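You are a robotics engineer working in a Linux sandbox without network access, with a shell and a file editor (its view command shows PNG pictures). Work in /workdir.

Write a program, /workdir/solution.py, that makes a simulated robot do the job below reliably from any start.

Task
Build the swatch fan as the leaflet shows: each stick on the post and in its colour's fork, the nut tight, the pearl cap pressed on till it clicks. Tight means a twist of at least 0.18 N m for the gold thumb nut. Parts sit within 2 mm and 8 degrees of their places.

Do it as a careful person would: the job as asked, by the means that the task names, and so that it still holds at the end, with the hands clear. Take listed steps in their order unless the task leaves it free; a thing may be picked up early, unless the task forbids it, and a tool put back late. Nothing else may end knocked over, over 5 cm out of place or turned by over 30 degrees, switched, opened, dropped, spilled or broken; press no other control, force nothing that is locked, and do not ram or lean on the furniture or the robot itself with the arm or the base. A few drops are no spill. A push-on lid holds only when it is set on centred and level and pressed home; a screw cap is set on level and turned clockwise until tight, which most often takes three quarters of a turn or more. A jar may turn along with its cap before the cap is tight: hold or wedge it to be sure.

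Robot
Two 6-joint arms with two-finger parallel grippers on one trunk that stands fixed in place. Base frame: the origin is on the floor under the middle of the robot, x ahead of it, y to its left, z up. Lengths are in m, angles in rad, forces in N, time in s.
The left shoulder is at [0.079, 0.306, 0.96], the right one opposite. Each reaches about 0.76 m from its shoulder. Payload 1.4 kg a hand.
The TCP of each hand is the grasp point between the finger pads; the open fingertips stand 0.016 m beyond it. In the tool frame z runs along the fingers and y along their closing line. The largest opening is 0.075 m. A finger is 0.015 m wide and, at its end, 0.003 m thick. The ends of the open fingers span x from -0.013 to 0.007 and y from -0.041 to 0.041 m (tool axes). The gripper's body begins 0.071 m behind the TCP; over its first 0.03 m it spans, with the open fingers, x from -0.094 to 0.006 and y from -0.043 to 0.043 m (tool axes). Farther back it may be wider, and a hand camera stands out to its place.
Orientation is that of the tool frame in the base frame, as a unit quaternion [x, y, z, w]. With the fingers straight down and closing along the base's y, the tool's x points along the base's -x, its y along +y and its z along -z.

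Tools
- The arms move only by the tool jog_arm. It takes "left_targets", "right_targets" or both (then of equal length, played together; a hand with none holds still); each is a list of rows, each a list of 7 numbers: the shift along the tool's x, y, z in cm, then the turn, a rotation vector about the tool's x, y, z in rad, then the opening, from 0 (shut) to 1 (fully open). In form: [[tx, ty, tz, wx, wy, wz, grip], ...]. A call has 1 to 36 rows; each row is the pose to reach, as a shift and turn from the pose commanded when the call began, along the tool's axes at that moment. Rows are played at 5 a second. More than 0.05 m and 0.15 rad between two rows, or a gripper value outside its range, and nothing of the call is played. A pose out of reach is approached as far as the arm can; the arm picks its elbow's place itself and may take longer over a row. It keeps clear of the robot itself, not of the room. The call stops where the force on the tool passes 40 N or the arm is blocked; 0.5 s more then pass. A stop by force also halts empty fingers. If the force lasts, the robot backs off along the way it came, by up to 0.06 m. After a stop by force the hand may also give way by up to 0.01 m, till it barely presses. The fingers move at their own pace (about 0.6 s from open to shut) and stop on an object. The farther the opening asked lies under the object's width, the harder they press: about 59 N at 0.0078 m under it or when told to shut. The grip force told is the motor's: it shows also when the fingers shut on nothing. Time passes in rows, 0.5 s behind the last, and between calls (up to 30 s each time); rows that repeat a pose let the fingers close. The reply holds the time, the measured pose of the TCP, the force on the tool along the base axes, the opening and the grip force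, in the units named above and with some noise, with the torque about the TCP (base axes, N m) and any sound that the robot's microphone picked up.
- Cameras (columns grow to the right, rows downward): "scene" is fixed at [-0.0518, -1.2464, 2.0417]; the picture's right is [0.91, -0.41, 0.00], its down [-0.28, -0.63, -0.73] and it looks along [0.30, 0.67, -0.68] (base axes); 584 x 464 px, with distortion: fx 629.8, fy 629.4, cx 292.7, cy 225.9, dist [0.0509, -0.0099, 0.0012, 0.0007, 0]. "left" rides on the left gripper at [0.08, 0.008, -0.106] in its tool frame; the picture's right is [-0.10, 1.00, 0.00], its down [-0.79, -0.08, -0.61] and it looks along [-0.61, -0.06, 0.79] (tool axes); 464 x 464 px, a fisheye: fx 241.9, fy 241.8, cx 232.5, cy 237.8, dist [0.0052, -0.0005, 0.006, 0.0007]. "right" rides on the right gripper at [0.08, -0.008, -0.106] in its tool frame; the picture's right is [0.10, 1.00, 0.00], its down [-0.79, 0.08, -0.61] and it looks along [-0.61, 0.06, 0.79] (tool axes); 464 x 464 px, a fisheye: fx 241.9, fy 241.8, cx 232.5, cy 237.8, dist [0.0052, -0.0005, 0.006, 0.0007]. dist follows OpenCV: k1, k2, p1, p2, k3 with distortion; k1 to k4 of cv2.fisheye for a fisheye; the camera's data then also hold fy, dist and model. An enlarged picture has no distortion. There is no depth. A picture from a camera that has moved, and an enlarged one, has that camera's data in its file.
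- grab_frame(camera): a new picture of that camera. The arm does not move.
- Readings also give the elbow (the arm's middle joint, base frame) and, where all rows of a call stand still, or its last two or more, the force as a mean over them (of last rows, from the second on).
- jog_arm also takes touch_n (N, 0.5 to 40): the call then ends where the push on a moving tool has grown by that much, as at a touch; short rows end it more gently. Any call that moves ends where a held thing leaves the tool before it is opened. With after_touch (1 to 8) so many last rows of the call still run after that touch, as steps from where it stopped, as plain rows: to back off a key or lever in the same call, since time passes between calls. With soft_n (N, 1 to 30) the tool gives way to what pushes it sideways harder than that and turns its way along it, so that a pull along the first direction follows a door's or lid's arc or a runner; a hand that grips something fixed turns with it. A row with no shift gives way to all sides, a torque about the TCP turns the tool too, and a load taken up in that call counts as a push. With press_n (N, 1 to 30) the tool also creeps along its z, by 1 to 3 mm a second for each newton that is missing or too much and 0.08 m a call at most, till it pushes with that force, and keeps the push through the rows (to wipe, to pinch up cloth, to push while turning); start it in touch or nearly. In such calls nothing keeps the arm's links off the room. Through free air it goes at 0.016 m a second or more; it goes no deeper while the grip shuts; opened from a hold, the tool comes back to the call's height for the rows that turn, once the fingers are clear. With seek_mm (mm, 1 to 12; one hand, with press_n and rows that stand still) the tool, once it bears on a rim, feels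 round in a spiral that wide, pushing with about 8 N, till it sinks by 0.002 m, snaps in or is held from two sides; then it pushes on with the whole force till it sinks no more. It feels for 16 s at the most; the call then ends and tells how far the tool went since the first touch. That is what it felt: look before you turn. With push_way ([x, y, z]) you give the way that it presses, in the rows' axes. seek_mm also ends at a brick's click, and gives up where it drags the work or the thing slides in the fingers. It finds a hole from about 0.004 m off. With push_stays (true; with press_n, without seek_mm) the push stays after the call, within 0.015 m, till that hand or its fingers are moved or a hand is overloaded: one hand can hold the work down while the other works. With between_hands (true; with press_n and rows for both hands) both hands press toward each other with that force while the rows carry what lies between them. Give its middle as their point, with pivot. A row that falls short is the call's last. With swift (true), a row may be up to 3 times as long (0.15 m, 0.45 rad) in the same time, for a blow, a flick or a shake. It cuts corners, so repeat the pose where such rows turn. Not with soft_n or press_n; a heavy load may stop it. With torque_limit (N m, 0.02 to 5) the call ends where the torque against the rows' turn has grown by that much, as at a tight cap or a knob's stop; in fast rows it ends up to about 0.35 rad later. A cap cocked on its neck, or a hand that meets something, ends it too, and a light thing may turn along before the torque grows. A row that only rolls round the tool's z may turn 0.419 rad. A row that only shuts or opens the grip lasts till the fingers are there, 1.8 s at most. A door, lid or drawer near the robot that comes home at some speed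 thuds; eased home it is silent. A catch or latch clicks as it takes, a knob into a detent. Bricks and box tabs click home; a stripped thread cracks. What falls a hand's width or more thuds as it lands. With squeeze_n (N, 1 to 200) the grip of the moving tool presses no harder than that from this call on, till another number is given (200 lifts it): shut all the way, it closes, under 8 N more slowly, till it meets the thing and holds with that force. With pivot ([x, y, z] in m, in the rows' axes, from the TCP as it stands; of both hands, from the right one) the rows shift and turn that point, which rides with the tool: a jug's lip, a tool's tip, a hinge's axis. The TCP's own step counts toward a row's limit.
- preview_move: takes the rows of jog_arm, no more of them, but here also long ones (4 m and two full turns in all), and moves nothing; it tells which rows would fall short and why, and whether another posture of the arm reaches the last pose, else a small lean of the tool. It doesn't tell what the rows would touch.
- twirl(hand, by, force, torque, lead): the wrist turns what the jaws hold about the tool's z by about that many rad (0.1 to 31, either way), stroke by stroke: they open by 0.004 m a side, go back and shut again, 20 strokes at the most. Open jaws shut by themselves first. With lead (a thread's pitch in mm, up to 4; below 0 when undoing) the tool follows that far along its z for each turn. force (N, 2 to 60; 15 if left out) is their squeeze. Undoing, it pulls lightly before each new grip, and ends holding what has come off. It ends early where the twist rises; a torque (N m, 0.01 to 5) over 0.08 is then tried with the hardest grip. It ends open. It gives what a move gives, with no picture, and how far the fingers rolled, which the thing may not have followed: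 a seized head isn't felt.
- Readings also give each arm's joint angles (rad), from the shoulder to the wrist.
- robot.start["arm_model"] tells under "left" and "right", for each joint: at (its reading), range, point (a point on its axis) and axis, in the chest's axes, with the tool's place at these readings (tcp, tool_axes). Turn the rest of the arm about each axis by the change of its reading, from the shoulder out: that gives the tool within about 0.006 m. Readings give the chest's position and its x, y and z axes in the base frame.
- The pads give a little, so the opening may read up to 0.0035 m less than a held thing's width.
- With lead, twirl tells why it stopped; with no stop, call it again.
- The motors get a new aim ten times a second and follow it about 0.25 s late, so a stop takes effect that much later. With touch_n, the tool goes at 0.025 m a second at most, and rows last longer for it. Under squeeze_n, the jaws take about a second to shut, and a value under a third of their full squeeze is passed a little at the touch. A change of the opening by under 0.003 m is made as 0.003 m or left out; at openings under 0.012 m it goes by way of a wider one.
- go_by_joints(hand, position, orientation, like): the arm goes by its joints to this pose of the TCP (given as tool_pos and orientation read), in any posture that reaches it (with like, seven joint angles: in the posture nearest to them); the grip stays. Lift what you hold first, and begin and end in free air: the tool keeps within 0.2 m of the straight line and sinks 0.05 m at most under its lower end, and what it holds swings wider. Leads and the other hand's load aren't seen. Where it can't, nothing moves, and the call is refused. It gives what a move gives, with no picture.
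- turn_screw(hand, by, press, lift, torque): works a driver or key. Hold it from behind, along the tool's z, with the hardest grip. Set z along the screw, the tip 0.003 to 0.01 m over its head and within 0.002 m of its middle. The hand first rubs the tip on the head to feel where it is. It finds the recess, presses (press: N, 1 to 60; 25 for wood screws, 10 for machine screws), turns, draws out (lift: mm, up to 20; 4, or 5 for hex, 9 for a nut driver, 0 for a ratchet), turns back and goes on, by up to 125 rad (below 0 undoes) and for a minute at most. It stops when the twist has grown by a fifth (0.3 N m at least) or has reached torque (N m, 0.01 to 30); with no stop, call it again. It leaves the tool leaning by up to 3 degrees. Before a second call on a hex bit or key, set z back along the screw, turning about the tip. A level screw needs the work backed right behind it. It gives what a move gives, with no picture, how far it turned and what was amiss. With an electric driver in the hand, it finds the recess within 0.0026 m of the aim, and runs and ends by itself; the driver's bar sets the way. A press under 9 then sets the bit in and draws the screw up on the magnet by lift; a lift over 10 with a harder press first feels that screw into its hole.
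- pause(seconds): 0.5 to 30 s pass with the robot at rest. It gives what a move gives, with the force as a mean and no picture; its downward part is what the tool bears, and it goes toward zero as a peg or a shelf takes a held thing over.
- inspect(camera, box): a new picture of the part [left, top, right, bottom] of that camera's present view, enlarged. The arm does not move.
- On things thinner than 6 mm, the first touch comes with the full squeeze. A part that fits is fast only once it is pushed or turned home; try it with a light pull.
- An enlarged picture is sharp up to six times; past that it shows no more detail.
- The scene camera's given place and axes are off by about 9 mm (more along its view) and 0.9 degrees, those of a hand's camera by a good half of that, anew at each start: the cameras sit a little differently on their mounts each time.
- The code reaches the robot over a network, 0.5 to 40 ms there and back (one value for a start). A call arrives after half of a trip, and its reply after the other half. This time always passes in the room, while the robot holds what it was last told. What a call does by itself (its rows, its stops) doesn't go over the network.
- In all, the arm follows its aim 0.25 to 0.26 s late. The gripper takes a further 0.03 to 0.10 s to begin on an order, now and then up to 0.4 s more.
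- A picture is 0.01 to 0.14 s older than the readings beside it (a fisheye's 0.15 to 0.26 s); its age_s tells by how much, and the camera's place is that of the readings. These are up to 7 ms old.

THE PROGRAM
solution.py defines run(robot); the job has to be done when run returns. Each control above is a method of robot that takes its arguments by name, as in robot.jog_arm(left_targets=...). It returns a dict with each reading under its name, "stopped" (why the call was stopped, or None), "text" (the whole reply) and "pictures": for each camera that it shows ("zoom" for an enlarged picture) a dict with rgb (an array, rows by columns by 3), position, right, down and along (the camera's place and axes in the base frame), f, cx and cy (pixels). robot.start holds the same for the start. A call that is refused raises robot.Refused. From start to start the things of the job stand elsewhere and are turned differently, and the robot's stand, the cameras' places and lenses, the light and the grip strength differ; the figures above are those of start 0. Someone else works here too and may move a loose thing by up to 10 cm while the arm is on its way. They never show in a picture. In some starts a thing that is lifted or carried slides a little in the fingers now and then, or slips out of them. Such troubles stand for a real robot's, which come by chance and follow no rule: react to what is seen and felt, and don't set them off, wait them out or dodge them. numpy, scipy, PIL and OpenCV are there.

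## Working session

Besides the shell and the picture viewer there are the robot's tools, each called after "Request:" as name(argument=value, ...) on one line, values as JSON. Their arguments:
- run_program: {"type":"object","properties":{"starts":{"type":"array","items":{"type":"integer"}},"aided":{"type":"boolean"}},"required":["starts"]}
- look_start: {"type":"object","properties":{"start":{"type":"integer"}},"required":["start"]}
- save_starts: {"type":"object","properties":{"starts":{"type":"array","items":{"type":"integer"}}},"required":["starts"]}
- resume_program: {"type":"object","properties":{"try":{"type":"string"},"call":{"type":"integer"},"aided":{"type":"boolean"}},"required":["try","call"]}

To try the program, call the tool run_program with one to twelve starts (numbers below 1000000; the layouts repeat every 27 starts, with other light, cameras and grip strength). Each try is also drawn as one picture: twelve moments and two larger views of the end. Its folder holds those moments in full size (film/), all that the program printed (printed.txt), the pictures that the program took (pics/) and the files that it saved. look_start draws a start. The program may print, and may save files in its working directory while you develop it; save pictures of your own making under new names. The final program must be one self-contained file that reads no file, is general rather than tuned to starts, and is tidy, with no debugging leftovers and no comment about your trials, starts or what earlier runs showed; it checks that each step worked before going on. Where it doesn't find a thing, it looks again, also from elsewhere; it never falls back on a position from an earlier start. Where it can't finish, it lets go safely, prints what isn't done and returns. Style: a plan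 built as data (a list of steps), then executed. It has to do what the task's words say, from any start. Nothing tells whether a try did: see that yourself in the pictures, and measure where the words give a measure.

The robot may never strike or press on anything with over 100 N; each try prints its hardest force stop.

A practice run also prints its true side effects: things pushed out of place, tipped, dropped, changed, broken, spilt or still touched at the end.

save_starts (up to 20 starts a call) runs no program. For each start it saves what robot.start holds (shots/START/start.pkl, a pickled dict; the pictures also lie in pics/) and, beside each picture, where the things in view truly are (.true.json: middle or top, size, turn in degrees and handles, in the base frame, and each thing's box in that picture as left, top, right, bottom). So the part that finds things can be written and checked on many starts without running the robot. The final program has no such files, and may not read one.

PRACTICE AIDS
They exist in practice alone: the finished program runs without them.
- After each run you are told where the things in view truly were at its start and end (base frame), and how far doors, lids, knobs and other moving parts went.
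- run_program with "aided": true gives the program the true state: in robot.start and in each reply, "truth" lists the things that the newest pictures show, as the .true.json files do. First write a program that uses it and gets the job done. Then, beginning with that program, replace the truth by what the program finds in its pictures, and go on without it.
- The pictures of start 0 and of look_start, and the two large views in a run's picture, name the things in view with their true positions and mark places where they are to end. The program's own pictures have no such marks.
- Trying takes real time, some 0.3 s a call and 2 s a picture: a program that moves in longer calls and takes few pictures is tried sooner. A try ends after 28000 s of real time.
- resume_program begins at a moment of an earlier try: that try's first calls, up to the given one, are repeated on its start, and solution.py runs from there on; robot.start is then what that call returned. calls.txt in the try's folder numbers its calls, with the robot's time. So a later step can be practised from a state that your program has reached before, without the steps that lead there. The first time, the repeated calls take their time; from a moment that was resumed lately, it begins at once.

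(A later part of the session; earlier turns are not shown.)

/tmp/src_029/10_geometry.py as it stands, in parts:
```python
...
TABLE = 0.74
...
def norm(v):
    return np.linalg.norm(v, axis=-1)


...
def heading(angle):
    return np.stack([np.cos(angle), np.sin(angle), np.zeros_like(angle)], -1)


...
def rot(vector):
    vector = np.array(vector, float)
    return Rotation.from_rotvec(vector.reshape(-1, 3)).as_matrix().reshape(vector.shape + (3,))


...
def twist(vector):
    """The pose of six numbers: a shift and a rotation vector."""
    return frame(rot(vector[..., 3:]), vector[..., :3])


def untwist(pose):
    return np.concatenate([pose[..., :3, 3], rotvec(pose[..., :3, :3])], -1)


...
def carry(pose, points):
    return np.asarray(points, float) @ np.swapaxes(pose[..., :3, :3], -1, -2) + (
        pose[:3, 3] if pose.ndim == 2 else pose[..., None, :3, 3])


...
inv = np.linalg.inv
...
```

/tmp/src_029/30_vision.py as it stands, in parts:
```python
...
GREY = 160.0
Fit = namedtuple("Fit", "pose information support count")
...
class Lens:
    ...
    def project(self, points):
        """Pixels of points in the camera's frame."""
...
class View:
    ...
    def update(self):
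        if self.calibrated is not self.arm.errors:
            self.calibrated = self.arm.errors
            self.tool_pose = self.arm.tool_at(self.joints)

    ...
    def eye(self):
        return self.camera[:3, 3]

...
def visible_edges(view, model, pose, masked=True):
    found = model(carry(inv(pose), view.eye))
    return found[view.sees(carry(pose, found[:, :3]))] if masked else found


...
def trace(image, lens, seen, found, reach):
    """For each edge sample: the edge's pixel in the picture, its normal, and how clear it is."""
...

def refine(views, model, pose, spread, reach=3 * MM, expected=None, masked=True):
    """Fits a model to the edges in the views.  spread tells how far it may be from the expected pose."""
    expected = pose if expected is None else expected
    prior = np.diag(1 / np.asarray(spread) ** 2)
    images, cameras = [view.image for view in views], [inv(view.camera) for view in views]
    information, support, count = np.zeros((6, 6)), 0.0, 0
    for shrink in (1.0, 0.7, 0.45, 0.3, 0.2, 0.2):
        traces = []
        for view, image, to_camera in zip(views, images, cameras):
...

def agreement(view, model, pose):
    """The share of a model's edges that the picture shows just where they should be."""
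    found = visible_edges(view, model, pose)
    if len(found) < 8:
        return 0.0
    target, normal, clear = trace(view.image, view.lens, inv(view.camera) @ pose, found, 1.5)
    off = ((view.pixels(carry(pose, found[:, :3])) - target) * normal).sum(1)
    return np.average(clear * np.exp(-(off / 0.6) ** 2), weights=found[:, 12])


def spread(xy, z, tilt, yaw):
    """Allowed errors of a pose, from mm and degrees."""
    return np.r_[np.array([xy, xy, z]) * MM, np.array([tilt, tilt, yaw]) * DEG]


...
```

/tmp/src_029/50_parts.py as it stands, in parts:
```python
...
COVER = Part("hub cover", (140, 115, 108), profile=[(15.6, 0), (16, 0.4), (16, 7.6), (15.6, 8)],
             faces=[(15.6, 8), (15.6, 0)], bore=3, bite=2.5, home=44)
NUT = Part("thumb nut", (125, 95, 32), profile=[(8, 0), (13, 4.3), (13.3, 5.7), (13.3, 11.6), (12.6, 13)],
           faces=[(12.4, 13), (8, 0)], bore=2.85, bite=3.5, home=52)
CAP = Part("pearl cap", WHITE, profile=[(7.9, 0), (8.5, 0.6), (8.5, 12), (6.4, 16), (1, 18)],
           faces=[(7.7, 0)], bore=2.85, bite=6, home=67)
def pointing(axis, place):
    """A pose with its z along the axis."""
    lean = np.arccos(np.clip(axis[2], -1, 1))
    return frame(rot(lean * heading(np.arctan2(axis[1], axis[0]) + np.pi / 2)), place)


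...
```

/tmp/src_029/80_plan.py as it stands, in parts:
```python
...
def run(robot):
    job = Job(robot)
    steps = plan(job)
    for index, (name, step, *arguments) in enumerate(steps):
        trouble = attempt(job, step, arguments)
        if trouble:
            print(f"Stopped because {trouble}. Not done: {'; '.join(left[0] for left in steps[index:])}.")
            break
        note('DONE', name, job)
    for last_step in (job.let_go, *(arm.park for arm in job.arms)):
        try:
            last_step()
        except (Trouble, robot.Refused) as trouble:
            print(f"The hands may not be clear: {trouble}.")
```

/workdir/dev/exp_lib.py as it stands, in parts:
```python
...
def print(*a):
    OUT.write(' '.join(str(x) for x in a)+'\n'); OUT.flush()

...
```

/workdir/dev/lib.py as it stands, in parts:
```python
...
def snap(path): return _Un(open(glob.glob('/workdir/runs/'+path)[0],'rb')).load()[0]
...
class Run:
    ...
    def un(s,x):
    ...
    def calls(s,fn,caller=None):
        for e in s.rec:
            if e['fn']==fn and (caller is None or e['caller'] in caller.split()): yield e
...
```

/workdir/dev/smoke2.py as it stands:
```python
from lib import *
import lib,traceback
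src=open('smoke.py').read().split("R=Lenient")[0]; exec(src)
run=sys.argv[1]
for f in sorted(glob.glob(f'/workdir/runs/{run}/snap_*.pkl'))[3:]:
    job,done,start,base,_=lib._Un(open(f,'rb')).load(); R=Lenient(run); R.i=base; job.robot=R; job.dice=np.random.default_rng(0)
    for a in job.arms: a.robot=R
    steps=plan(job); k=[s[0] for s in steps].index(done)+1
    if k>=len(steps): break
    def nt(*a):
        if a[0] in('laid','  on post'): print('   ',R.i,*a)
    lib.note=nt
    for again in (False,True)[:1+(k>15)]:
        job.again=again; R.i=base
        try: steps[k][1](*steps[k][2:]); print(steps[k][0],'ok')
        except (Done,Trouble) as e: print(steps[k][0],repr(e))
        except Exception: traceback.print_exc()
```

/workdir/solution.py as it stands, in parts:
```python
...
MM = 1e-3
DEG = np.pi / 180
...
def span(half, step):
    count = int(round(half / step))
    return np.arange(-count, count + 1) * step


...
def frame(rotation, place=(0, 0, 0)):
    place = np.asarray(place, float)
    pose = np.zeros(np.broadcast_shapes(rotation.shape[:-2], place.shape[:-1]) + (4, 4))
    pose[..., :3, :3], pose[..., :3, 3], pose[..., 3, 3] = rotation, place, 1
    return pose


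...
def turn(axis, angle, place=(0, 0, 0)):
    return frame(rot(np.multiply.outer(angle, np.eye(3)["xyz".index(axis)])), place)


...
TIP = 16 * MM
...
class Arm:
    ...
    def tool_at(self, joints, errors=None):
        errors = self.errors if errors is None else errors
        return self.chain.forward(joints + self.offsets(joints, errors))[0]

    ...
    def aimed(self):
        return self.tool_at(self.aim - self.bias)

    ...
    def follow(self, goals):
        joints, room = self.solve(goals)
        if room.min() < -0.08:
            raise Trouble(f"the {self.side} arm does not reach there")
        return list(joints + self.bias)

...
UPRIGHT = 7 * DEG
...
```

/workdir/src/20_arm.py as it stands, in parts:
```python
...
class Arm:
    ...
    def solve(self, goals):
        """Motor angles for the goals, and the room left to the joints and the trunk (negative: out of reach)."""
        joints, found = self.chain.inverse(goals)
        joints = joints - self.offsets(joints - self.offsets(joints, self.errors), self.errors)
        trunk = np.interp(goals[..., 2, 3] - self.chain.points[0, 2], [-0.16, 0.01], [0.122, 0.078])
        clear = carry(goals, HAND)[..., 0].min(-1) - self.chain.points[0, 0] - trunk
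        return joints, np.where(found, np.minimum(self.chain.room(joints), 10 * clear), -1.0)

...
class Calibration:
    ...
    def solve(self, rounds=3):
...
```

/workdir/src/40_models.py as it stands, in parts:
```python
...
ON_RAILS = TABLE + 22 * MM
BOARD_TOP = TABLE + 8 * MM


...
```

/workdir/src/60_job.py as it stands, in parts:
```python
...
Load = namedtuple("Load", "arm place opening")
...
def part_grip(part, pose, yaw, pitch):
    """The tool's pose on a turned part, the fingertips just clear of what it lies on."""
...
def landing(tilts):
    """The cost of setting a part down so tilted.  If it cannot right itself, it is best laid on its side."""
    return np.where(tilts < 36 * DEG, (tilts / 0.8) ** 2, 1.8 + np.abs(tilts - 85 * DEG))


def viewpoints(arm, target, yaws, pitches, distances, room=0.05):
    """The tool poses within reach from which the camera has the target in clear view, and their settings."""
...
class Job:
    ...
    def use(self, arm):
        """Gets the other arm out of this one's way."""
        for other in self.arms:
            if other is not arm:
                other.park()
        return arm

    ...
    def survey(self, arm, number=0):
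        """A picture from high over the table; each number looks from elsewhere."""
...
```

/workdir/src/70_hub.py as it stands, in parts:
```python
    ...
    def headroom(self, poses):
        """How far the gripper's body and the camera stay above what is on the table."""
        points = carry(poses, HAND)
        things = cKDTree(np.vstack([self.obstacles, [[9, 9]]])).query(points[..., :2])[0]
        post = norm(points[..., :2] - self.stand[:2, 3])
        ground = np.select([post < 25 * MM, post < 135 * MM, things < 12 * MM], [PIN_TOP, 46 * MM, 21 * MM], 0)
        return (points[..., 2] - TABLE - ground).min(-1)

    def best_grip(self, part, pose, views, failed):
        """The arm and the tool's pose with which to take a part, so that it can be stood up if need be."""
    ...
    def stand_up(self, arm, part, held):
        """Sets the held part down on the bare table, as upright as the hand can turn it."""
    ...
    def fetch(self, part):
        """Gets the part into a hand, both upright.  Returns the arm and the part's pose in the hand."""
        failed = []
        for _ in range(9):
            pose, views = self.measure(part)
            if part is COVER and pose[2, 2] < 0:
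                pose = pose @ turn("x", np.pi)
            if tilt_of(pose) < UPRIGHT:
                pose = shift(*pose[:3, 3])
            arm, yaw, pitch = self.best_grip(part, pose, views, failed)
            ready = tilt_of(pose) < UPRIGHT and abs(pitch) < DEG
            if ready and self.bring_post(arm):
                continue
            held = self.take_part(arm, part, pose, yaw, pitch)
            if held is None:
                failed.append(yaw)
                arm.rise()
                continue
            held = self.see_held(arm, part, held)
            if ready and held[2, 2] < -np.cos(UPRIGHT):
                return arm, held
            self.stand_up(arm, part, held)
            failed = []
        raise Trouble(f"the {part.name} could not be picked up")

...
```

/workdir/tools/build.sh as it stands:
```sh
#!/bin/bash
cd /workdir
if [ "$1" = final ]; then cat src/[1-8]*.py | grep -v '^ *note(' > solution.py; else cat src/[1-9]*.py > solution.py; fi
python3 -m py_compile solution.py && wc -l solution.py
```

```bash
cd /workdir; python3 - <<'E'
import glob,re,numpy as np
res={}
for f in glob.glob('runs/02[479]_start*/out.txt'):
    L=open(f).read().split('\n'); 
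    for i,l in enumerate(L):
        if ' width ' in l and ' held 0' in L[i+1].replace('held 1','held 0') and 'stand up' not in L[i+2]:
            w=float(l.split()[-1]); v=[float(x) for x in re.findall(r'\[([^\]]*)\]',L[i+1])[1].split()]
            res.setdefault('cover' if w>.028 else 'nut' if w>.02 else 'cap',[]).append(v[2])
for k,v in res.items(): print(k,np.sort(v).round(1))
E
grep -h "feel" runs/029_start83/out.txt runs/029_start111/out.txt | cut -c1-110; grep -h "on post" runs/029_start*/out.txt | awk '$6>0.5{printf "%s %s %s; ", $5,$6,$8}'
```

```text
cover [13.6 13.7 13.7 13.8 13.9 14.  14.  14.1 14.1 14.1 14.1 14.1 14.1 14.2
 14.2 14.2 14.2 14.2 14.3 14.3 14.3 14.4 14.6 14.6 14.9 14.9 14.9 15.
 15.2 15.3 15.4 15.8 16.  16.1 16.5]
nut [11.4 11.7 11.8 11.8 11.8 12.  12.1 12.1 12.2 12.2 12.3 12.3 12.4 12.4
 12.4 12.5 12.5 12.5 12.6 12.6 12.8 12.9 13.  13.  13.2 13.3 13.4 13.5
 13.6 13.7 13.7 13.7 13.7 13.8 14.1 14.2 17.1]
cap [ 8.2  8.2  8.3  8.3  8.4  8.5  8.6  8.9  8.9  9.   9.2  9.7  9.9  9.9
 10.  10.  10.  10.2 10.3 10.4 10.4 10.5 10.5 10.5 10.7 10.8 11.  11.3
 11.4 11.5 11.6 12.9]
[435/154]   feel 0 [-0.93  0.35 68.86] [0. 0. 0.] [1.4 0.8 0.3]
[473/173]   feel 0 [ 0.24  0.7  76.58] [0. 0. 0.] [0.  0.  2.6]
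[474/173]   feel 1 [ 1.56  0.29 76.46] [-0.07 -0.21  0.  ] [-0.7 -1.   1.8]
[475/173]   feel 2 [-0.82 -1.25 76.55] [-0.54 -0.3   0.  ] [-0.2 -0.2  0.4]
[476/173]   feel 3 [ 1.04 -0.91 76.91] [-0.29  0.08  0.  ] [2.  0.9 0.2]
[477/173]   feel 4 [-0.51 -0.21 76.39] [-0.6   0.35  0.  ] [-1.1 -0.6 -0.1]
[478/173]   feel 5 [ 0.81 -0.85 76.66] [-0.45  0.42  0.  ] [2.2 1.9 0.8]
[479/173]   feel 6 [ 1.41 -0.01 76.18] [-0.69  0.67  0.  ] [-1.2 -2.5  0.4]
[480/173]   feel 7 [-2.56 -0.69 76.48] [-1.12  0.67  0.  ] [-0.2  0.2 -0.2]
[481/173]   feel 8 [ 0.91 -1.19 76.5 ] [-0.35  0.88  0.  ] [-0.2 -1.1  0.7]
[482/173]   feel 9 [-0.74  2.68 76.22] [-0.62  1.24  0.  ] [-1.9 -0.6 -0.8]
[483/173]   feel 10 [-2.25  0.97 72.65] [-0.4   0.43  0.  ] [-3.1 -3.  -0.6]
[602/196]   feel 0 [ 0.09  0.12 72.09] [0. 0. 0.] [-0.5  0.3  0.2]
[447/154]   feel 0 [-0.38 -0.31 77.77] [0. 0. 0.] [2.4 1.6 4.6]
[448/154]   feel 1 [-1.09 -0.11 71.01] [0.11 0.09 0.  ] [0.8 0.6 1.4]
[488/174]   feel 0 [-0.26  0.39 76.23] [0. 0. 0.] [-2.8 -1.9  1.4]
[489/174]   feel 1 [ 0.86  0.39 75.92] [ 0.08 -0.12  0.  ] [-2.9 -2.8  0.8]
[490/174]   feel 2 [-0.16  0.14 76.34] [-0.18 -0.23  0.  ] [1.3 0.9 1. ]
[491/174]   feel 3 [-0.64  2.02 76.22] [-0.13 -0.28  0.  ] [-0.8 -1.2  1.2]
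[492/174]   feel 4 [-0.3  -1.94 76.29] [ 0.06 -0.88  0.  ] [0.2 0.8 2.3]
[493/174]   feel 5 [ 1.31  0.12 75.87] [ 0.15 -0.3   0.  ] [-4.  -2.6 -0.1]
[494/174]   feel 6 [-1.81  0.88 76.06] [-0.25 -0.34  0.  ] [ 0. -1.  0.]
[495/174]   feel 7 [ 2.16 -1.07 75.94] [ 0.3 -0.6  0. ] [-0.3 -0.4  1.5]
[496/174]   feel 8 [ 0.13  1.82 70.73] [-0.35 -0.28  0.  ] [ 3.5  1.7 -0.2]
[838/278]   feel 0 [-0.51  0.69 75.92] [0. 0. 0.] [-1.1 -1.2  0.6]
[839/278]   feel 1 [ 0.36  1.49 76.45] [ 0.15 -0.21  0.  ] [3.6 1.8 3. ]
[840/278]   feel 2 [ 2.64  0.09 73.42] [ 0.05 -0.65  0.  ] [-2.1 -1.1 -0.1]
cover 0.8412 43.9; nut 0.8254 57.28; nut 0.7536 56.93; nut 0.8569 52.3; cap 1 67.76; cover 0.818 44.55; nut 0.84 56.98; nut 0.7859 57.11; nut 0.777 52.34; cap 0.9655 67.39; cover 0.8572 44.01; nut 0.8581 56.47; nut 0.8473 56.5; nut 0.8296 51.96; cap 1 67.38; cover 0.9296 43.2; nut 0.8008 56.6; nut 0.7528 56.73; nut 0.7812 51.9; cap 1 67.19; cover 0.8391 44; nut 0.83 56.8; nut 0.8108 56.9; nut 0.8188 51.98; cap 1 67.72; cover 0.8294 44.88; nut 0.7997 56.38; nut 0.7708 56.35; nut 0.8498 52.14; cap 1 67.51; cover 0.8102 44.18; nut 0.8841 56.55; nut 0.857 56.57; nut 0.7097 51.63; cap 1 67.45; cover 0.7762 43.25; nut 0.8927 56.26; nut 0.7144 56.51; nut 0.6953 51.8; cap 1 67.24; cover 0.8018 44.73; nut 0.7504 56.26; nut 0.8179 56.48; nut 0.6941 51.8; cap 1 67.01; cover 0.8628 44.34; nut 0.7712 56.33; nut 0.7663 56.29; nut 0.7493 52; cap 0.9792 67.36; cover 0.9009 45.1; nut 0.8162 56.78; nut 0.7938 56.62; nut 0.8687 52.1; cap 0.9792 67.54; cover 0.7937 44.2; nut 0.7895 56.76; nut 0.8333 56.96; nut 0.8803 52.57; cap 0.9792 67.47; 
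```

```bash
cd /workdir; python3 - <<'E'
from tools.ed import sub
sub('70_hub.py',[
("            if ready and held[2, 2] < -np.cos(UPRIGHT):\n","            if ready and held[2, 2] < -np.cos(UPRIGHT) and held[2, 3] < TIP - part.bite + 4 * MM:\n"),
('"""Gets the part into a hand, both upright.  Returns','"""Gets the part well into a hand, both upright.  Returns'),
])
E
tools/build.sh final; awk 'length>120{print FILENAME": "FNR": "length": "$0}' solution.py; python3 -m pyflakes solution.py 2>&1 | head; sed -n '1,200p' src/30_vision.py
```

```text
2186 solution.py
solution.py: 564: 123:         self.arm.gain = GREY / plain[(bright >= np.percentile(bright, 50)) & (bright <= np.percentile(bright, 85))].mean(0)
solution.py: 1165: 121:     results = [[refine([view], part.model, pose, spread(8, 8, 15, 1), 1.5 * MM) for view, (_, pose) in zip(views, found)]
solution.py: 1546: 122:             path = arm.follow(turn("z", parts * angle, arm.aimed[:3, 3] + np.outer(parts, way)) @ frame(unloaded[:3, :3]))
solution.py: 1690: 124:         views = [self.survey(self.use(arm), number) for arm, number in zip(self.arms[:1] + 3 * self.arms[1:], (0, 1, 3, 0))]
solution.py: 1839: 122:         cost = landing(tilts) + (pitch / 2) ** 2 + 0.1 * np.abs(tries[:, 1]) + 0.005 * tries[:, 0] - np.minimum(room, 0.2)
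solution.py: 1911: 121:             poses, settings = viewpoints(arm, target, bearing + span(60, 15) * DEG, range(10, 41, 5), [0.19, 0.22, 0.26])
python3.13: No module named pyflakes


# ---------------------------------------------------------------- pictures

GREY = 160.0
Fit = namedtuple("Fit", "pose information support count")


def given_pose(picture):
    axes = np.array([picture["right"], picture["down"], picture["along"]]).T
    return twist(untwist(frame(axes, picture["position"])))


def sample(image, pixels):
    flat = pixels.reshape(-1, 2).astype(np.float32)
    padded = np.vstack([flat, np.zeros((1024 - len(flat) % 1024, 2), np.float32)]).reshape(-1, 1024, 2)
    values = cv2.remap(image, padded, None, cv2.INTER_LINEAR, borderMode=cv2.BORDER_REPLICATE)
    return values.reshape(-1, *image.shape[2:])[:len(flat)].reshape(pixels.shape[:-1] + image.shape[2:])


def blur(image, sigma):
    return cv2.GaussianBlur(image, (0, 0), sigma)


class Lens:
    def __init__(self, picture):
        self.focal = np.array([picture["f"], picture.get("fy", picture["f"])], float)
        self.centre = np.array([picture["cx"], picture["cy"]], float)
        self.size = np.array(picture["rgb"].shape[1::-1]) - 1.0
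        self.fisheye = picture.get("model") == "fisheye"
        self.bend = np.r_[picture["dist"][::-1], 1] if self.fisheye else None

    def project(self, points):
        """Pixels of points in the camera's frame."""
        if self.fisheye:
            radius = norm(points[..., :2]) + 1e-12
            angle = np.arctan2(radius, points[..., 2])
            scale = angle * np.polyval(self.bend, angle ** 2) / radius
        else:
            scale = 1 / np.maximum(points[..., 2], 1e-4)
        return points[..., :2] * scale[..., None] * self.focal + self.centre

    def shows(self, points):
        pixels = self.project(points)
        return ((pixels > 3) & (pixels < self.size - 3)).all(-1) & (points[..., 2] > 0.5 * norm(points))


class View:
    """A picture from a hand's camera, balanced so that the table is a plain grey."""

    def __init__(self, picture, arm):
        self.arm, self.lens, self.width = arm, Lens(picture), arm.width
        self.raw = picture["rgb"].astype(np.float32)
        plain = given_pose(picture)
        if self.lens.fisheye:
            self.joints = arm.chain.inverse(plain @ inv(arm.given_mount))[0]
            self.aside = np.eye(4)
        else:
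            ahead = frame((arm.chain.forward(arm.joints)[0] @ arm.given_mount)[:3, :3], plain[:3, 3])
            self.joints = arm.chain.inverse(ahead @ inv(arm.given_mount))[0]
            self.aside = inv(ahead) @ plain
        self.calibrated = None

    def update(self):
        if self.calibrated is not self.arm.errors:
            self.calibrated = self.arm.errors
            self.tool_pose = self.arm.tool_at(self.joints)

    @property
    def tool(self):
        self.update()
        return self.tool_pose

    @property
    def camera(self):
        return self.tool @ self.arm.camera_on_tool() @ self.aside

    @property
    def eye(self):
        return self.camera[:3, 3]

    @property
    def image(self):
        return self.raw * self.arm.gain.astype(np.float32)

    def pixels(self, points):
        return self.lens.project(carry(inv(self.camera), points))

    def sees(self, points):
        """Which points are in the picture and not behind the gripper."""
        to_tool = inv(self.tool)
        local, eye = carry(to_tool, points), carry(to_tool, self.eye)
        part = (eye[0] - 7 * MM) / np.maximum(eye[0] - local[..., 0], 1e-6)
        y, z = np.moveaxis((eye + (local - eye) * part[..., None])[..., 1:], -1, 0)
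        outer = self.width / 2 + np.interp(z, np.array([-50, -12, 15]) * MM, np.array([27, 9, 4.5]) * MM)
        hidden = (z < -58 * MM) & (np.abs(y) < outer + 10 * MM)
        for side in (-1, 1):
            inner = side * eye[1] + (self.width / 2 - side * eye[1]) * (1 - 4.7 * (TIP - z))
            inner = np.minimum(inner, self.width / 2) - 1.2 * MM
            hidden |= (z < TIP + 1.5 * MM) & (side * y > inner) & (side * y < outer)
        return self.lens.shows(carry(inv(self.camera), points)) & ~(hidden & (part < 1))

    def at_height(self, point, height):
        """The point at that height on the line of sight through the given one."""
        return point + (self.eye - point) * (height - point[2]) / (self.eye - point)[2]

    def plan_view(self, area, height):
        """The picture laid onto a level plane, and where it shows that plane."""
        points = area.points(height)
        return sample(blur(self.image, 0.5), self.pixels(points)), self.sees(points)

    def balance(self):
        """Sets this camera's gain from the bare table in the picture."""
        points = grid(np.arange(0.33, 0.6, 0.005), self.eye[1] + span(0.25, 0.005), [TABLE])
        colours = sample(blur(self.raw, 1.5), self.pixels(points[self.sees(points)])) + 1
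        tint = colours / colours.mean(1, keepdims=True)
        plain = colours[norm(tint - np.median(tint, 0)) < np.percentile(norm(tint - np.median(tint, 0)), 50)]
        bright = plain.mean(1)
        self.arm.gain = GREY / plain[(bright >= np.percentile(bright, 50)) & (bright <= np.percentile(bright, 85))].mean(0)


class Area:
    """A rectangle of the table, cut into square cells."""

    def __init__(self, xs, ys, cell):
        self.xs, self.ys, self.cell = np.arange(*xs, cell), np.arange(*ys, cell), cell

    def points(self, height):
        return grid(self.xs, self.ys, [height]).reshape(len(self.xs), len(self.ys), 3)

    def kernel_points(self, radius):
        steps = span(radius, self.cell)
        return np.meshgrid(steps, steps, indexing="ij")

    def peaks(self, score, count, apart):
        """The best places of a score map, with their cells."""
        score, found = score.copy(), []
        for _ in range(count):
            i, j = np.unravel_index(score.argmax(), score.shape)
            found.append((np.array([self.xs[i], self.ys[j]]), (i, j)))
            score[np.hypot(self.xs[:, None] - self.xs[i], self.ys - self.ys[j]) < apart] = -np.inf
        return found


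def correlate(image, kernel):
    return cv2.filter2D(image.astype(np.float32), -1, kernel.astype(np.float32), borderType=cv2.BORDER_CONSTANT)


# A model is a function of the eye's place in the thing's own frame.  It gives
# the edges to be seen from there, a row for each sample: its point, the way out
# of the thing, the way along the edge, the colour inside less the colour outside
# (zero: unknown), and a weight.

def edges(points, outward, along, contrast, weight=1.0):
    points = np.asarray(points, float)
    parts = [np.broadcast_to(np.asarray(part, float), points.shape) for part in (outward, along, contrast)]
    return np.hstack([points, *parts, np.broadcast_to(np.reshape(weight, (-1, 1)), (len(points), 1))])


def circle(middle, radius, count, contrast, weight=1.0):
    angles = (np.arange(count) + 0.5) * 2 * np.pi / count
    return edges(middle + radius * heading(angles), heading(angles), heading(angles + np.pi / 2), contrast, weight)


def straight(start, end, count, outward, contrast, weight=1.0):
    """A straight edge; its ends are given in mm."""
    points = np.linspace(start, end, count) * MM
    return edges(points, outward, unit(np.subtract(end, start)), contrast, weight)


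def placed(pose, model_edges):
    moved = model_edges.copy()
    moved[:, :3] = carry(pose, model_edges[:, :3])
    moved[:, 3:9] = (model_edges[:, 3:9].reshape(-1, 3) @ pose[:3, :3].T).reshape(-1, 6)
    return moved


def behind(points, eye, pose, xs, half_width):
    """Which points a flat rectangle, lying in the pose's xy plane, hides from the eye."""
    local, eye = carry(inv(pose), points), carry(inv(pose), eye)
    under = local[:, 2] * np.sign(eye[2]) < -0.6 * MM
    hit = eye + (local - eye) * (eye[2] / np.where(under, eye[2] - local[:, 2], 1))[:, None]
    return under & (hit[:, 0] > xs[0]) & (hit[:, 0] < xs[1]) & (np.abs(hit[:, 1]) < half_width)


def visible_edges(view, model, pose, masked=True):
    found = model(carry(inv(pose), view.eye))
    return found[view.sees(carry(pose, found[:, :3]))] if masked else found


def search(view, model, pose, offsets, depth, masked=True, most=90):
    """The pose, of those offset from the given one, whose edges have most of their contrast, and that share."""
    found = visible_edges(view, model, pose, masked)
    if len(found) < 8:
        return pose, 0.0
    found = found[np.linspace(0, len(found) - 1, min(most, len(found))).astype(int)]
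    size = depth * view.lens.focal[0] / norm(view.eye - pose[:3, 3])
    image = blur(view.image, max(0.4 * size, 0.5))
    poses = pose @ twist(offsets)
    seen = inv(view.camera) @ poses
```

```bash
cd /workdir; python3 - <<'E'
from tools.ed import sub
sub('30_vision.py',[
("""        bright = plain.mean(1)
        self.arm.gain = GREY / plain[(bright >= np.percentile(bright, 50)) & (bright <= np.percentile(bright, 85))].mean(0)
""","""        bright = plain.mean(1)
        low, high = np.percentile(bright, [50, 85])
        self.arm.gain = GREY / plain[(bright >= low) & (bright <= high)].mean(0)
"""),
("""    def update(self):
        if self.calibrated is not self.arm.errors:
            self.calibrated = self.arm.errors
            self.tool_pose = self.arm.tool_at(self.joints)

    @property
    def tool(self):
        self.update()
        return self.tool_pose
""","""    @property
    def tool(self):
        \"\"\"The tool's pose when the picture was taken, by the newest calibration.\"\"\"
        if self.calibrated is not self.arm.errors:
            self.calibrated = self.arm.errors
            self.tool_pose = self.arm.tool_at(self.joints)
        return self.tool_pose
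"""),
("        self.calibrated = None\n","        self.calibrated = self.tool_pose = None\n"),
])
sub('50_parts.py',[
("""    results = [[refine([view], part.model, pose, spread(8, 8, 15, 1), 1.5 * MM) for view, (_, pose) in zip(views, found)]
               for found in tries[:6] + upward[:2]]
""","""    results = [[refine([view], part.model, pose, spread(8, 8, 15, 1), 1.5 * MM)
                for view, (_, pose) in zip(views, found)] for found in tries[:6] + upward[:2]]
"""),
])
sub('60_job.py',[
("""            path = arm.follow(turn("z", parts * angle, arm.aimed[:3, 3] + np.outer(parts, way)) @ frame(unloaded[:3, :3]))
""","""            places = arm.aimed[:3, 3] + np.outer(parts, way)
            path = arm.follow(turn("z", parts * angle, places) @ frame(unloaded[:3, :3]))
"""),
])
sub('70_hub.py',[
("""        views = [self.survey(self.use(arm), number) for arm, number in zip(self.arms[:1] + 3 * self.arms[1:], (0, 1, 3, 0))]
""","""        views = [self.survey(self.use(self.arms[side]), number) for side, number in ((0, 0), (1, 1), (1, 3), (1, 0))]
"""),
("""        cost = landing(tilts) + (pitch / 2) ** 2 + 0.1 * np.abs(tries[:, 1]) + 0.005 * tries[:, 0] - np.minimum(room, 0.2)
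        cost += 30 * np.maximum(12 * MM - self.headroom(poses), 0) + 100 * (room < 0.04)
""","""        cost = landing(tilts) + (pitch / 2) ** 2 + 0.1 * np.abs(tries[:, 1]) + 0.005 * tries[:, 0]
        cost += 30 * np.maximum(12 * MM - self.headroom(poses), 0) + 100 * (room < 0.04) - np.minimum(room, 0.2)
"""),
("""            poses, settings = viewpoints(arm, target, bearing + span(60, 15) * DEG, range(10, 41, 5), [0.19, 0.22, 0.26])
""","""            yaws = bearing + span(60, 15) * DEG
            poses, settings = viewpoints(arm, target, yaws, range(10, 41, 5), [0.19, 0.22, 0.26])
"""),
])
E
cat > tools/lint.py <<'E'
import ast,re,collections
src=open('/workdir/solution.py').read(); tree=ast.parse(src)
words=collections.Counter(re.findall(r'[A-Za-z_]\w*',src))
for n in ast.walk(tree):
    if isinstance(n,(ast.FunctionDef,ast.ClassDef)) and words[n.name]<2: print('unused def',n.name)
    if isinstance(n,ast.FunctionDef):
        st={x.id for x in ast.walk(n) if isinstance(x,ast.Name) and isinstance(x.ctx,ast.Store)}|{a.arg for a in n.args.args}
        ld={x.id for x in ast.walk(n) if isinstance(x,ast.Name) and isinstance(x.ctx,ast.Load)}
        u=st-ld-{'_','self'}
        if u: print('unused in',n.name,u)
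    if isinstance(n,ast.Attribute) and isinstance(n.ctx,ast.Store) and words[n.attr]<2: print('unused attr',n.attr)
for n in tree.body:
    if isinstance(n,ast.Assign):
        for x in ast.walk(n):
            if isinstance(x,ast.Name) and isinstance(x.ctx,ast.Store) and words[x.id]<2: print('unused const',x.id)
for i,l in enumerate(src.split('\n'),1):
    if len(l)>120: print('long',i)
    if 'note' in l and 'Notes' not in l: print(i,l)
E
tools/build.sh final; python3 tools/lint.py; grep -n "\.update()" solution.py; grep -n "refine(\[" solution.py | wc -l;  grep -n "refine(" solution.py | wc -l
```

```text
2187 solution.py
unused in run {'name'}
unused const BOARD_TOP
9
10
```

```bash
cd /workdir; for d in runs/029_start*; do echo $d $(grep "stroke" $d/out.txt | awk '{printf "%s ", $(NF-1)}' | cut -c1-100) "| wring:" $(grep wring $d/out.txt | awk '{printf "%.2f ", $5}'); done; grep -h -o "heard[^|]*" runs/029_start*/out.txt | sort | uniq -c; grep wring runs/029_start116/out.txt
```

```text
runs/029_start111 0.08 0.03 0.05 0.02 0.07 0.01 0.02 0.05 0.02 0.04 | wring: 0.05 0.05 0.11 0.08 0.14 0.13 0.21 0.25 0.39 0.32 0.46
runs/029_start113 0.02 0.01 0.03 0.07 0.03 0.03 0.08 0.02 0.03 0.07 0.05 0.06 0.07 0.04 0.05 0.03 0.07 0.06 0.03 0.08 | wring: 0.06 0.10 0.09 0.10 0.10 0.30 0.17 0.23 0.29 0.24 0.27 0.29 0.30 0.34 0.34
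runs/029_start115 0.06 0.05 0.04 0 0.04 0.02 0.01 0.01 0.04 0.03 | wring: 0.06 0.09 0.09 0.11 0.11 0.06 0.20 0.25 0.28 0.28 0.30
runs/029_start116 0.03 0.01 0.03 0.02 0.01 -0.02 0.01 0.03 0.01 0 | wring: 0.07 0.11 0.11 0.12 0.16 0.18 0.20 0.21 0.26 0.20 0.09 0.11 0.00 0.15 0.23 0.26 0.29 0.30
runs/029_start118 0.04 0.04 0.02 0.01 0.05 0.02 0.04 0.06 0 0.03 | wring: 0.12 0.11 0.22 0.10 0.16 0.19 0.20 0.21 0.22 0.23 0.24 0.32 0.28 0.33
runs/029_start121 -0.01 0.02 0.06 0.06 0.03 0.02 0.01 0.04 0.01 0.07 0 | wring: -0.02 0.00 0.06 0.02 0.07 0.04 0.01 0.02 0.11 0.08 0.10 0.14 0.13 0.06 0.19 0.08 0.07 0.13 0.12 0.16 0.19 0.22 0.24 0.23 0.26 0.27 0.10 0.11 0.14 0.08 0.07 0.20 0.16 0.12 0.12 0.17 0.17 0.21 0.16 0.12 0.35 0.50 0.52
runs/029_start122 0.05 0.03 -0.01 -0.01 0.07 0.02 0.05 0.02 0 0.01 | wring: 0.07 0.26 0.13 0.23 0.19 0.23 0.27 0.26 0.28 0.25 0.29 0.11 0.21 0.22 0.28 0.30 0.32
runs/029_start124 0.01 0.01 0.03 0.01 0.06 0.06 0.1 0 0.03 0 | wring: 0.05 0.05 0.10 0.06 0.04 0.19 0.24 0.23 0.24 0.23 0.23 0.27 0.28 0.29
runs/029_start128 0.04 0.06 0.03 0.06 0.03 0.03 0.04 0.07 0.01 0.03 | wring: 0.00 0.08 0.23 0.14 0.16 0.14 0.20 0.15 0.10 0.10 0.02 0.09 0.16 0.22 0.25 0.26 0.24 0.33 0.28 0.31
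runs/029_start129 0 0.01 0.02 0.02 0.08 0.03 0 0.09 -0.03 0.09 | wring: 0.06 0.08 0.02 0.26 0.10 0.17 0.22 0.26 0.23 0.25 0.27 0.29 0.27
runs/029_start83 0.08 0.01 0.06 0.06 0.06 0.01 0.03 0.05 0.04 0.04 | wring: 0.06 0.12 0.09 0.08 0.06 0.15 0.18 0.24 0.20 0.26 0.26 0.33 0.32 0.24 0.24 0.21 0.22 0.17 0.12 0.13 0.07 0.11 0.19 0.24 0.33 0.31 0.34
runs/029_start93 0.03 0.04 0.06 0.02 0.02 0.04 0.06 0.05 0.03 0.01 | wring: 0.08 0.15 0.24 0.16 0.11 0.16 0.21 0.24 0.21 0.24 0.28 0.28 0.30
     11 heard: snap
      1 heard: snap 
[557/183]     wring -31.27 -1.128 0.07 [-0.1, -1.1, 5.2] [-1.33  0.24 -4.09]
[558/183]     wring -34.14 -1.561 0.11 [0.2, -0.2, 5.8] [-1.39  0.1  -4.29]
[559/183]     wring -37 -1.653 0.11 [0.3, -0.4, 4.7] [-1.34  0.09 -4.42]
[560/183]     wring -39.87 -1.922 0.12 [-0.5, -1.1, 7.1] [-1.29 -0.05 -4.59]
[561/183]     wring -42.73 -2.053 0.16 [0.3, -0.9, 8.3] [-1.06  0.02 -4.53]
[562/183]     wring -45.6 -2.38 0.18 [-1.0, -0.8, 7.2] [-1.22 -0.01 -4.79]
[563/183]     wring -47.03 -2.64 0.2 [-2.2, -0.1, 8.1] [-1.22  0.11 -4.88]
[564/183]     wring -48.46 -2.592 0.21 [-2.0, 0.2, 9.5] [-1.19  0.05 -5.11]
[565/183]     wring -49.9 -2.642 0.26 [-2.0, -0.6, 10.2] [-1.07 -0.01 -5.22]
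[566/183]     wring -51.33 -2.751 0.2 [-1.4, -0.1, 10.8] [-1.04 -0.28 -5.5 ]
[567/183]     wring -52.76 -2.257 0.09 [-0.9, -0.3, 12.1] [-0.8  -0.51 -5.49]
[568/183]     wring -55.62 -1.919 0.11 [-0.3, 0.2, 13.0] [-0.65 -0.54 -6.  ]
[569/183]     wring -58.49 -1.621 0 [-3.1, 1.6, 11.9] [-0.73  0.06 -6.56]
[570/183]     wring -61.35 -2.325 0.15 [0.7, -1.4, 14.4] [-0.46 -0.96 -6.44]
[571/183]     wring -64.22 -2.701 0.23 [-1.9, -0.4, 14.1] [-0.52 -1.   -6.91]
[572/183]     wring -65.65 -3.262 0.26 [-1.8, -0.2, 14.9] [-0.61 -1.18 -7.02]
[573/183]     wring -67.08 -3.316 0.29 [-1.4, 0.6, 13.1] [-0.67 -1.24 -7.04]
[574/183]     wring -68.52 -3.323 0.3 [-1.6, 0.0, 13.3] [-0.76 -1.2  -7.06]
```

```bash
cd /workdir; python3 - <<'E'
from tools.ed import sub
import re,glob
sub('30_vision.py',[
(("def refine(","def agreement("),'''def refine(view, model, pose, doubt, reach=3 * MM, expected=None, masked=True):
    """Fits a model to the edges in the view.  doubt tells how far it may be from the expected pose."""
    expected = pose if expected is None else expected
    prior = np.diag(1 / np.asarray(doubt) ** 2)
    image, to_camera = view.image, inv(view.camera)
    for shrink in (1.0, 0.7, 0.45, 0.3, 0.2, 0.2):
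        found = visible_edges(view, model, pose, masked)
        if len(found) < 4:
            return Fit(pose, np.zeros((6, 6)), 0.0, 0)
        scale = view.lens.focal[0] / norm(view.eye - pose[:3, 3])
        pixels, noise = max(shrink * reach * scale, 1.3, 0.4 * MM * scale), max(0.35, 0.15 * MM * scale)
        target, normal, clear = trace(image, view.lens, to_camera @ pose, found, pixels)
        for _ in range(3):
            nudged = pose @ twist(np.vstack([np.zeros(6), 1e-6 * np.eye(6)]))
            off = ((view.lens.project(carry(to_camera @ nudged, found[:, :3])) - target) * normal).sum(-1)
            rate, off = (off[1:] - off[0]).T * 1e6, off[0]
            weight = clear * found[:, 12] / (1 + (off / (0.45 * pixels)) ** 2) ** 2 / (2 * noise) ** 2
            information = rate.T @ (rate * weight[:, None])
            slope = rate.T @ (weight * off) + prior @ untwist(inv(expected) @ pose)
            pose = pose @ twist(-np.linalg.solve(information + prior, slope))
    near = (clear > 0.1) & (np.abs(off) < 2.2 * noise)
    return Fit(pose, information, np.average(near, weights=found[:, 12]), near.sum())


'''),
])
for f in glob.glob('src/*.py'):
    s=open(f).read(); t=s.replace('refine([view],','refine(view,')
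    if t!=s: open(f,'w').write(t)
sub('40_models.py',[("BOARD_TOP = TABLE + 8 * MM\n","")])
sub('80_plan.py',[
("""            print(f"Stopped because {trouble}. Not done: {'; '.join(left[0] for left in steps[index:])}.")
""","""            print(f"Could not {name}: {trouble}. Not done: {'; '.join(left[0] for left in steps[index:])}.")
"""),
])
E
tools/build.sh final; python3 tools/lint.py; tools/build.sh; cd dev; export OMP_NUM_THREADS=1 OPENBLAS_NUM_THREADS=1; cat > v3.py <<'E'
from lib import *
R=Run('029_start111'); d=[]
for fn in ('fit_stand','follow_stick','fit_part','fit_stick'):
    for e in list(R.calls(fn))[::5]:
        f=globals()[fn](*R.un(e['args']),**e['kw']); g=R.un(e['res'])
        d.append((np.abs(f.pose-g.pose).max(),abs(f.support-g.support),abs(f.count-g.count)))
print(len(d),np.max(d,0),np.median(d,0))
E
python v3.py; timeout 400 python smoke2.py 029_start129 2>&1 | tail -22
```

```text
2177 solution.py
2266 solution.py
57 [0. 0. 0.] [0. 0. 0.]
lay the white stick ok
    379 laid 9 0.78 59 0.88 True 0.40517077154005143 0.3541470648680872 [0.428 0.439] az 55 30 t 677.3
lay the black stick ok
look over the table ok
    428   on post hub cover 0.8628115253334894 height 44.3355710769584 [ 0.502  0.059 43.722] 0.7135728747865446
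put on the hub cover ok
    391   on post hub cover 0.0 height 44.00000000000004 [ 0.  0. 44.] 0.0
put on the hub cover Done('end')
    487   on post thumb nut 0.7712408815354256 height 56.333625700173926 [-0.917 -0.163 57.411] 0.27831099033313983
put on the thumb nut ok
    431   on post thumb nut 0.0 height 52.0 [ 0.  0. 52.] 0.0
put on the thumb nut Done('end')
    490   on post thumb nut 0.766299562300522 height 56.29283939702618 [-0.753 -0.12  57.158] 0.3166485838840517
    553   on post thumb nut 0.7493149515874146 height 52.00417793033114 [-0.09   0.354 51.818] 0.154376127818709
tighten the thumb nut ok
    490   on post thumb nut 0.7659450943147162 height 56.29473894715848 [-0.754 -0.122 57.163] 0.3150255181557949
    553   on post thumb nut 0.7372811128783902 height 52.00211997332677 [-0.095  0.348 51.826] 0.15675335334529644
tighten the thumb nut ok
    594   on post pearl cap 0.9791666666666666 height 67.3629958173686 [-0.98  -0.26  68.455] 0.02392778366095685
press on the pearl cap ok
    556   on post pearl cap 0.0 height 66.99999999999994 [ 0.  0. 67.] 0.0
press on the pearl cap Done('end')
```

```bash
cd /workdir/dev; export OMP_NUM_THREADS=1 OPENBLAS_NUM_THREADS=1; cat > v4.py <<'E'
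from lib import *
import lib
job=snap('029_start111/snap_0570.pkl')
lib.footing=lambda v,p,q,y: np.zeros(len(y))
msgs=[]
lib.note=lambda *a: msgs.append(a)
job.put_back=lambda: None
for part,tilt,z in ((CAP,90,748.5),(CAP,132,748),(NUT,48,751),(COVER,19,749),(NUT,180,746.5)):
  for xy in ((407,-368),(335,-192),(520,-250),(626,-316)):
    line=f'{part.name} {tilt} {xy}: '
    for az in range(0,360,45):
        pose=pointing(rot(tilt*DEG*heading(az*DEG+np.pi/2))[:,2],np.r_[xy,z]*MM)
        try: arm,yaw,pitch=job.best_grip(part,pose,[],[])
        except Trouble as t: line+=' | X'; continue
        held=inv(part_grip(part,pose,yaw,pitch))@pose
        job.load=Load(arm,None,0); job.stand_up(arm,part,held)
        m=msgs[-1]
        line+=f' | {arm.side[0]}{round(pitch/DEG):3d}>{m[3]:3d} ={m[5]:3.0f}'
    print(line)
E
timeout 550 python v4.py
```

```text
pearl cap 90 (407, -368):  | r-15> 45 = 30 | r-20> 45 = 25 | r-20> 45 = 25 | r 25>-30 = 35 | r 25>-30 = 35 | r-20> 45 = 27 | r-20> 45 = 25 | r-20> 45 = 25
pearl cap 90 (335, -192):  | r-20> 45 = 25 | r-20> 45 = 25 | r-20> 45 = 25 | r-20> 45 = 25 | r  0> -5 = 85 | r 25>-30 = 35 | r-20> 45 = 25 | r-20> 45 = 25
pearl cap 90 (520, -250):  | r  5> 10 = 85 | r  0>  5 = 85 | r-20> 45 = 25 | r-20> 45 = 27 | r 25>-30 = 35 | r 25>-30 = 35 | r-20> 45 = 25 | r-10> 45 = 35
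pearl cap 90 (626, -316):  | r 25> 30 = 85 | r-15>-20 = 85 | X | r 30>-30 = 30 | r 30>-30 = 30 | r-20> 45 = 27 | X | r 25> 30 = 85
pearl cap 132 (407, -368):  | r -5> 40 = 87 | r -5> 40 = 87 | r -5> 40 = 87 | r 15>-30 = 87 | r 15>-30 = 87 | r -5> 40 = 87 | r -5> 40 = 87 | r -5> 40 = 87
pearl cap 132 (335, -192):  | r -5> 40 = 87 | r -5> 40 = 87 | r -5> 40 = 87 | r -5> 40 = 87 | r 15>-30 = 87 | r 15>-30 = 87 | r -5> 40 = 87 | r -5> 40 = 87
pearl cap 132 (520, -250):  | r  0> 40 = 92 | r  0> 40 = 92 | r -5> 40 = 87 | r 15>-30 = 87 | r 15>-30 = 87 | r 15>-30 = 87 | r -5> 40 = 87 | r -5> 40 = 87
pearl cap 132 (626, -316):  | r 20> 45 =107 | r-15>-30 =117 | X | r 25>-20 = 87 | r 25>-20 = 87 | r-15> 30 = 87 | X | r 25> 45 =112
thumb nut 48 (407, -368):  | r -5> 35 =  8 | r -5> 35 =  8 | r -5> 35 =  8 | r 10>-30 =  8 | r 10>-30 =  8 | r 10>-30 =  8 | r -5> 35 =  8 | r -5> 35 =  8
thumb nut 48 (335, -192):  | r -5> 35 =  8 | r -5> 35 =  8 | r -5> 35 =  8 | r -5> 35 =  8 | r 10>-30 =  8 | r 10>-30 =  8 | r -5> 35 =  8 | r -5> 35 =  8
thumb nut 48 (520, -250):  | r  5> 40 = 13 | r  0> 40 =  8 | r -5> 35 =  8 | r 10>-30 =  8 | r 10>-30 =  8 | r 10>-30 =  8 | r -5> 35 =  8 | r  0> 40 =  8
thumb nut 48 (626, -316):  | r 25> 45 = 28 | r-15>-30 = 33 | X | r 25>-15 = 11 | r 25>-15 =  8 | r-15> 30 =  8 | X | r 25> 45 = 28
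hub cover 19 (407, -368):  | r  0> 15 =  4 | r  0> 15 =  4 | r  0> 15 =  4 | r  0>-15 =  4 | r  0>-15 =  4 | r  0>-15 =  4 | r  0> 15 =  4 | r  0> 15 =  4
hub cover 19 (335, -192):  | r  0> 15 =  4 | r  0> 15 =  4 | r  0> 15 =  4 | r  0>-15 =  4 | r  0>-15 =  4 | r  0>-15 =  4 | r  0> 15 =  4 | r  0> 15 =  4
hub cover 19 (520, -250):  | r  5> 20 =  4 | r  0> 15 =  4 | r  0> 15 =  4 | r  0>-15 =  4 | r  5>-10 =  4 | r  0>-15 =  4 | r  0> 15 =  4 | r  0> 15 =  4
hub cover 19 (626, -316):  | r 25> 40 =  4 | r-15>-30 =  5 | X | r 25>  5 =  3 | r 25>  5 =  1 | r-15>  5 =  3 | X | r 25> 40 =  5
thumb nut 180 (407, -368):  | r-15> 45 =120 | r-15> 45 =120 | r-15> 45 =120 | r-15> 45 =120 | r-15> 45 =120 | r-15> 45 =120 | r-15> 45 =120 | r-15> 45 =120
thumb nut 180 (335, -192):  | r-15> 45 =120 | r-15> 45 =120 | r-15> 45 =120 | r-15> 45 =120 | r-15> 45 =120 | r-15> 45 =120 | r-15> 45 =120 | r-15> 45 =120
thumb nut 180 (520, -250):  | r-15> 45 =120 | r-15> 45 =120 | r-15> 45 =120 | r-15> 45 =120 | r-15> 45 =120 | r-15> 45 =120 | r-15> 45 =120 | r-15> 45 =120
thumb nut 180 (626, -316):  | r-20> 45 =115 | r-20> 45 =115 | r-20> 45 =115 | r-20> 45 =115 | r-20> 45 =115 | r-20> 45 =115 | r-20> 45 =115 | r-20> 45 =115
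```

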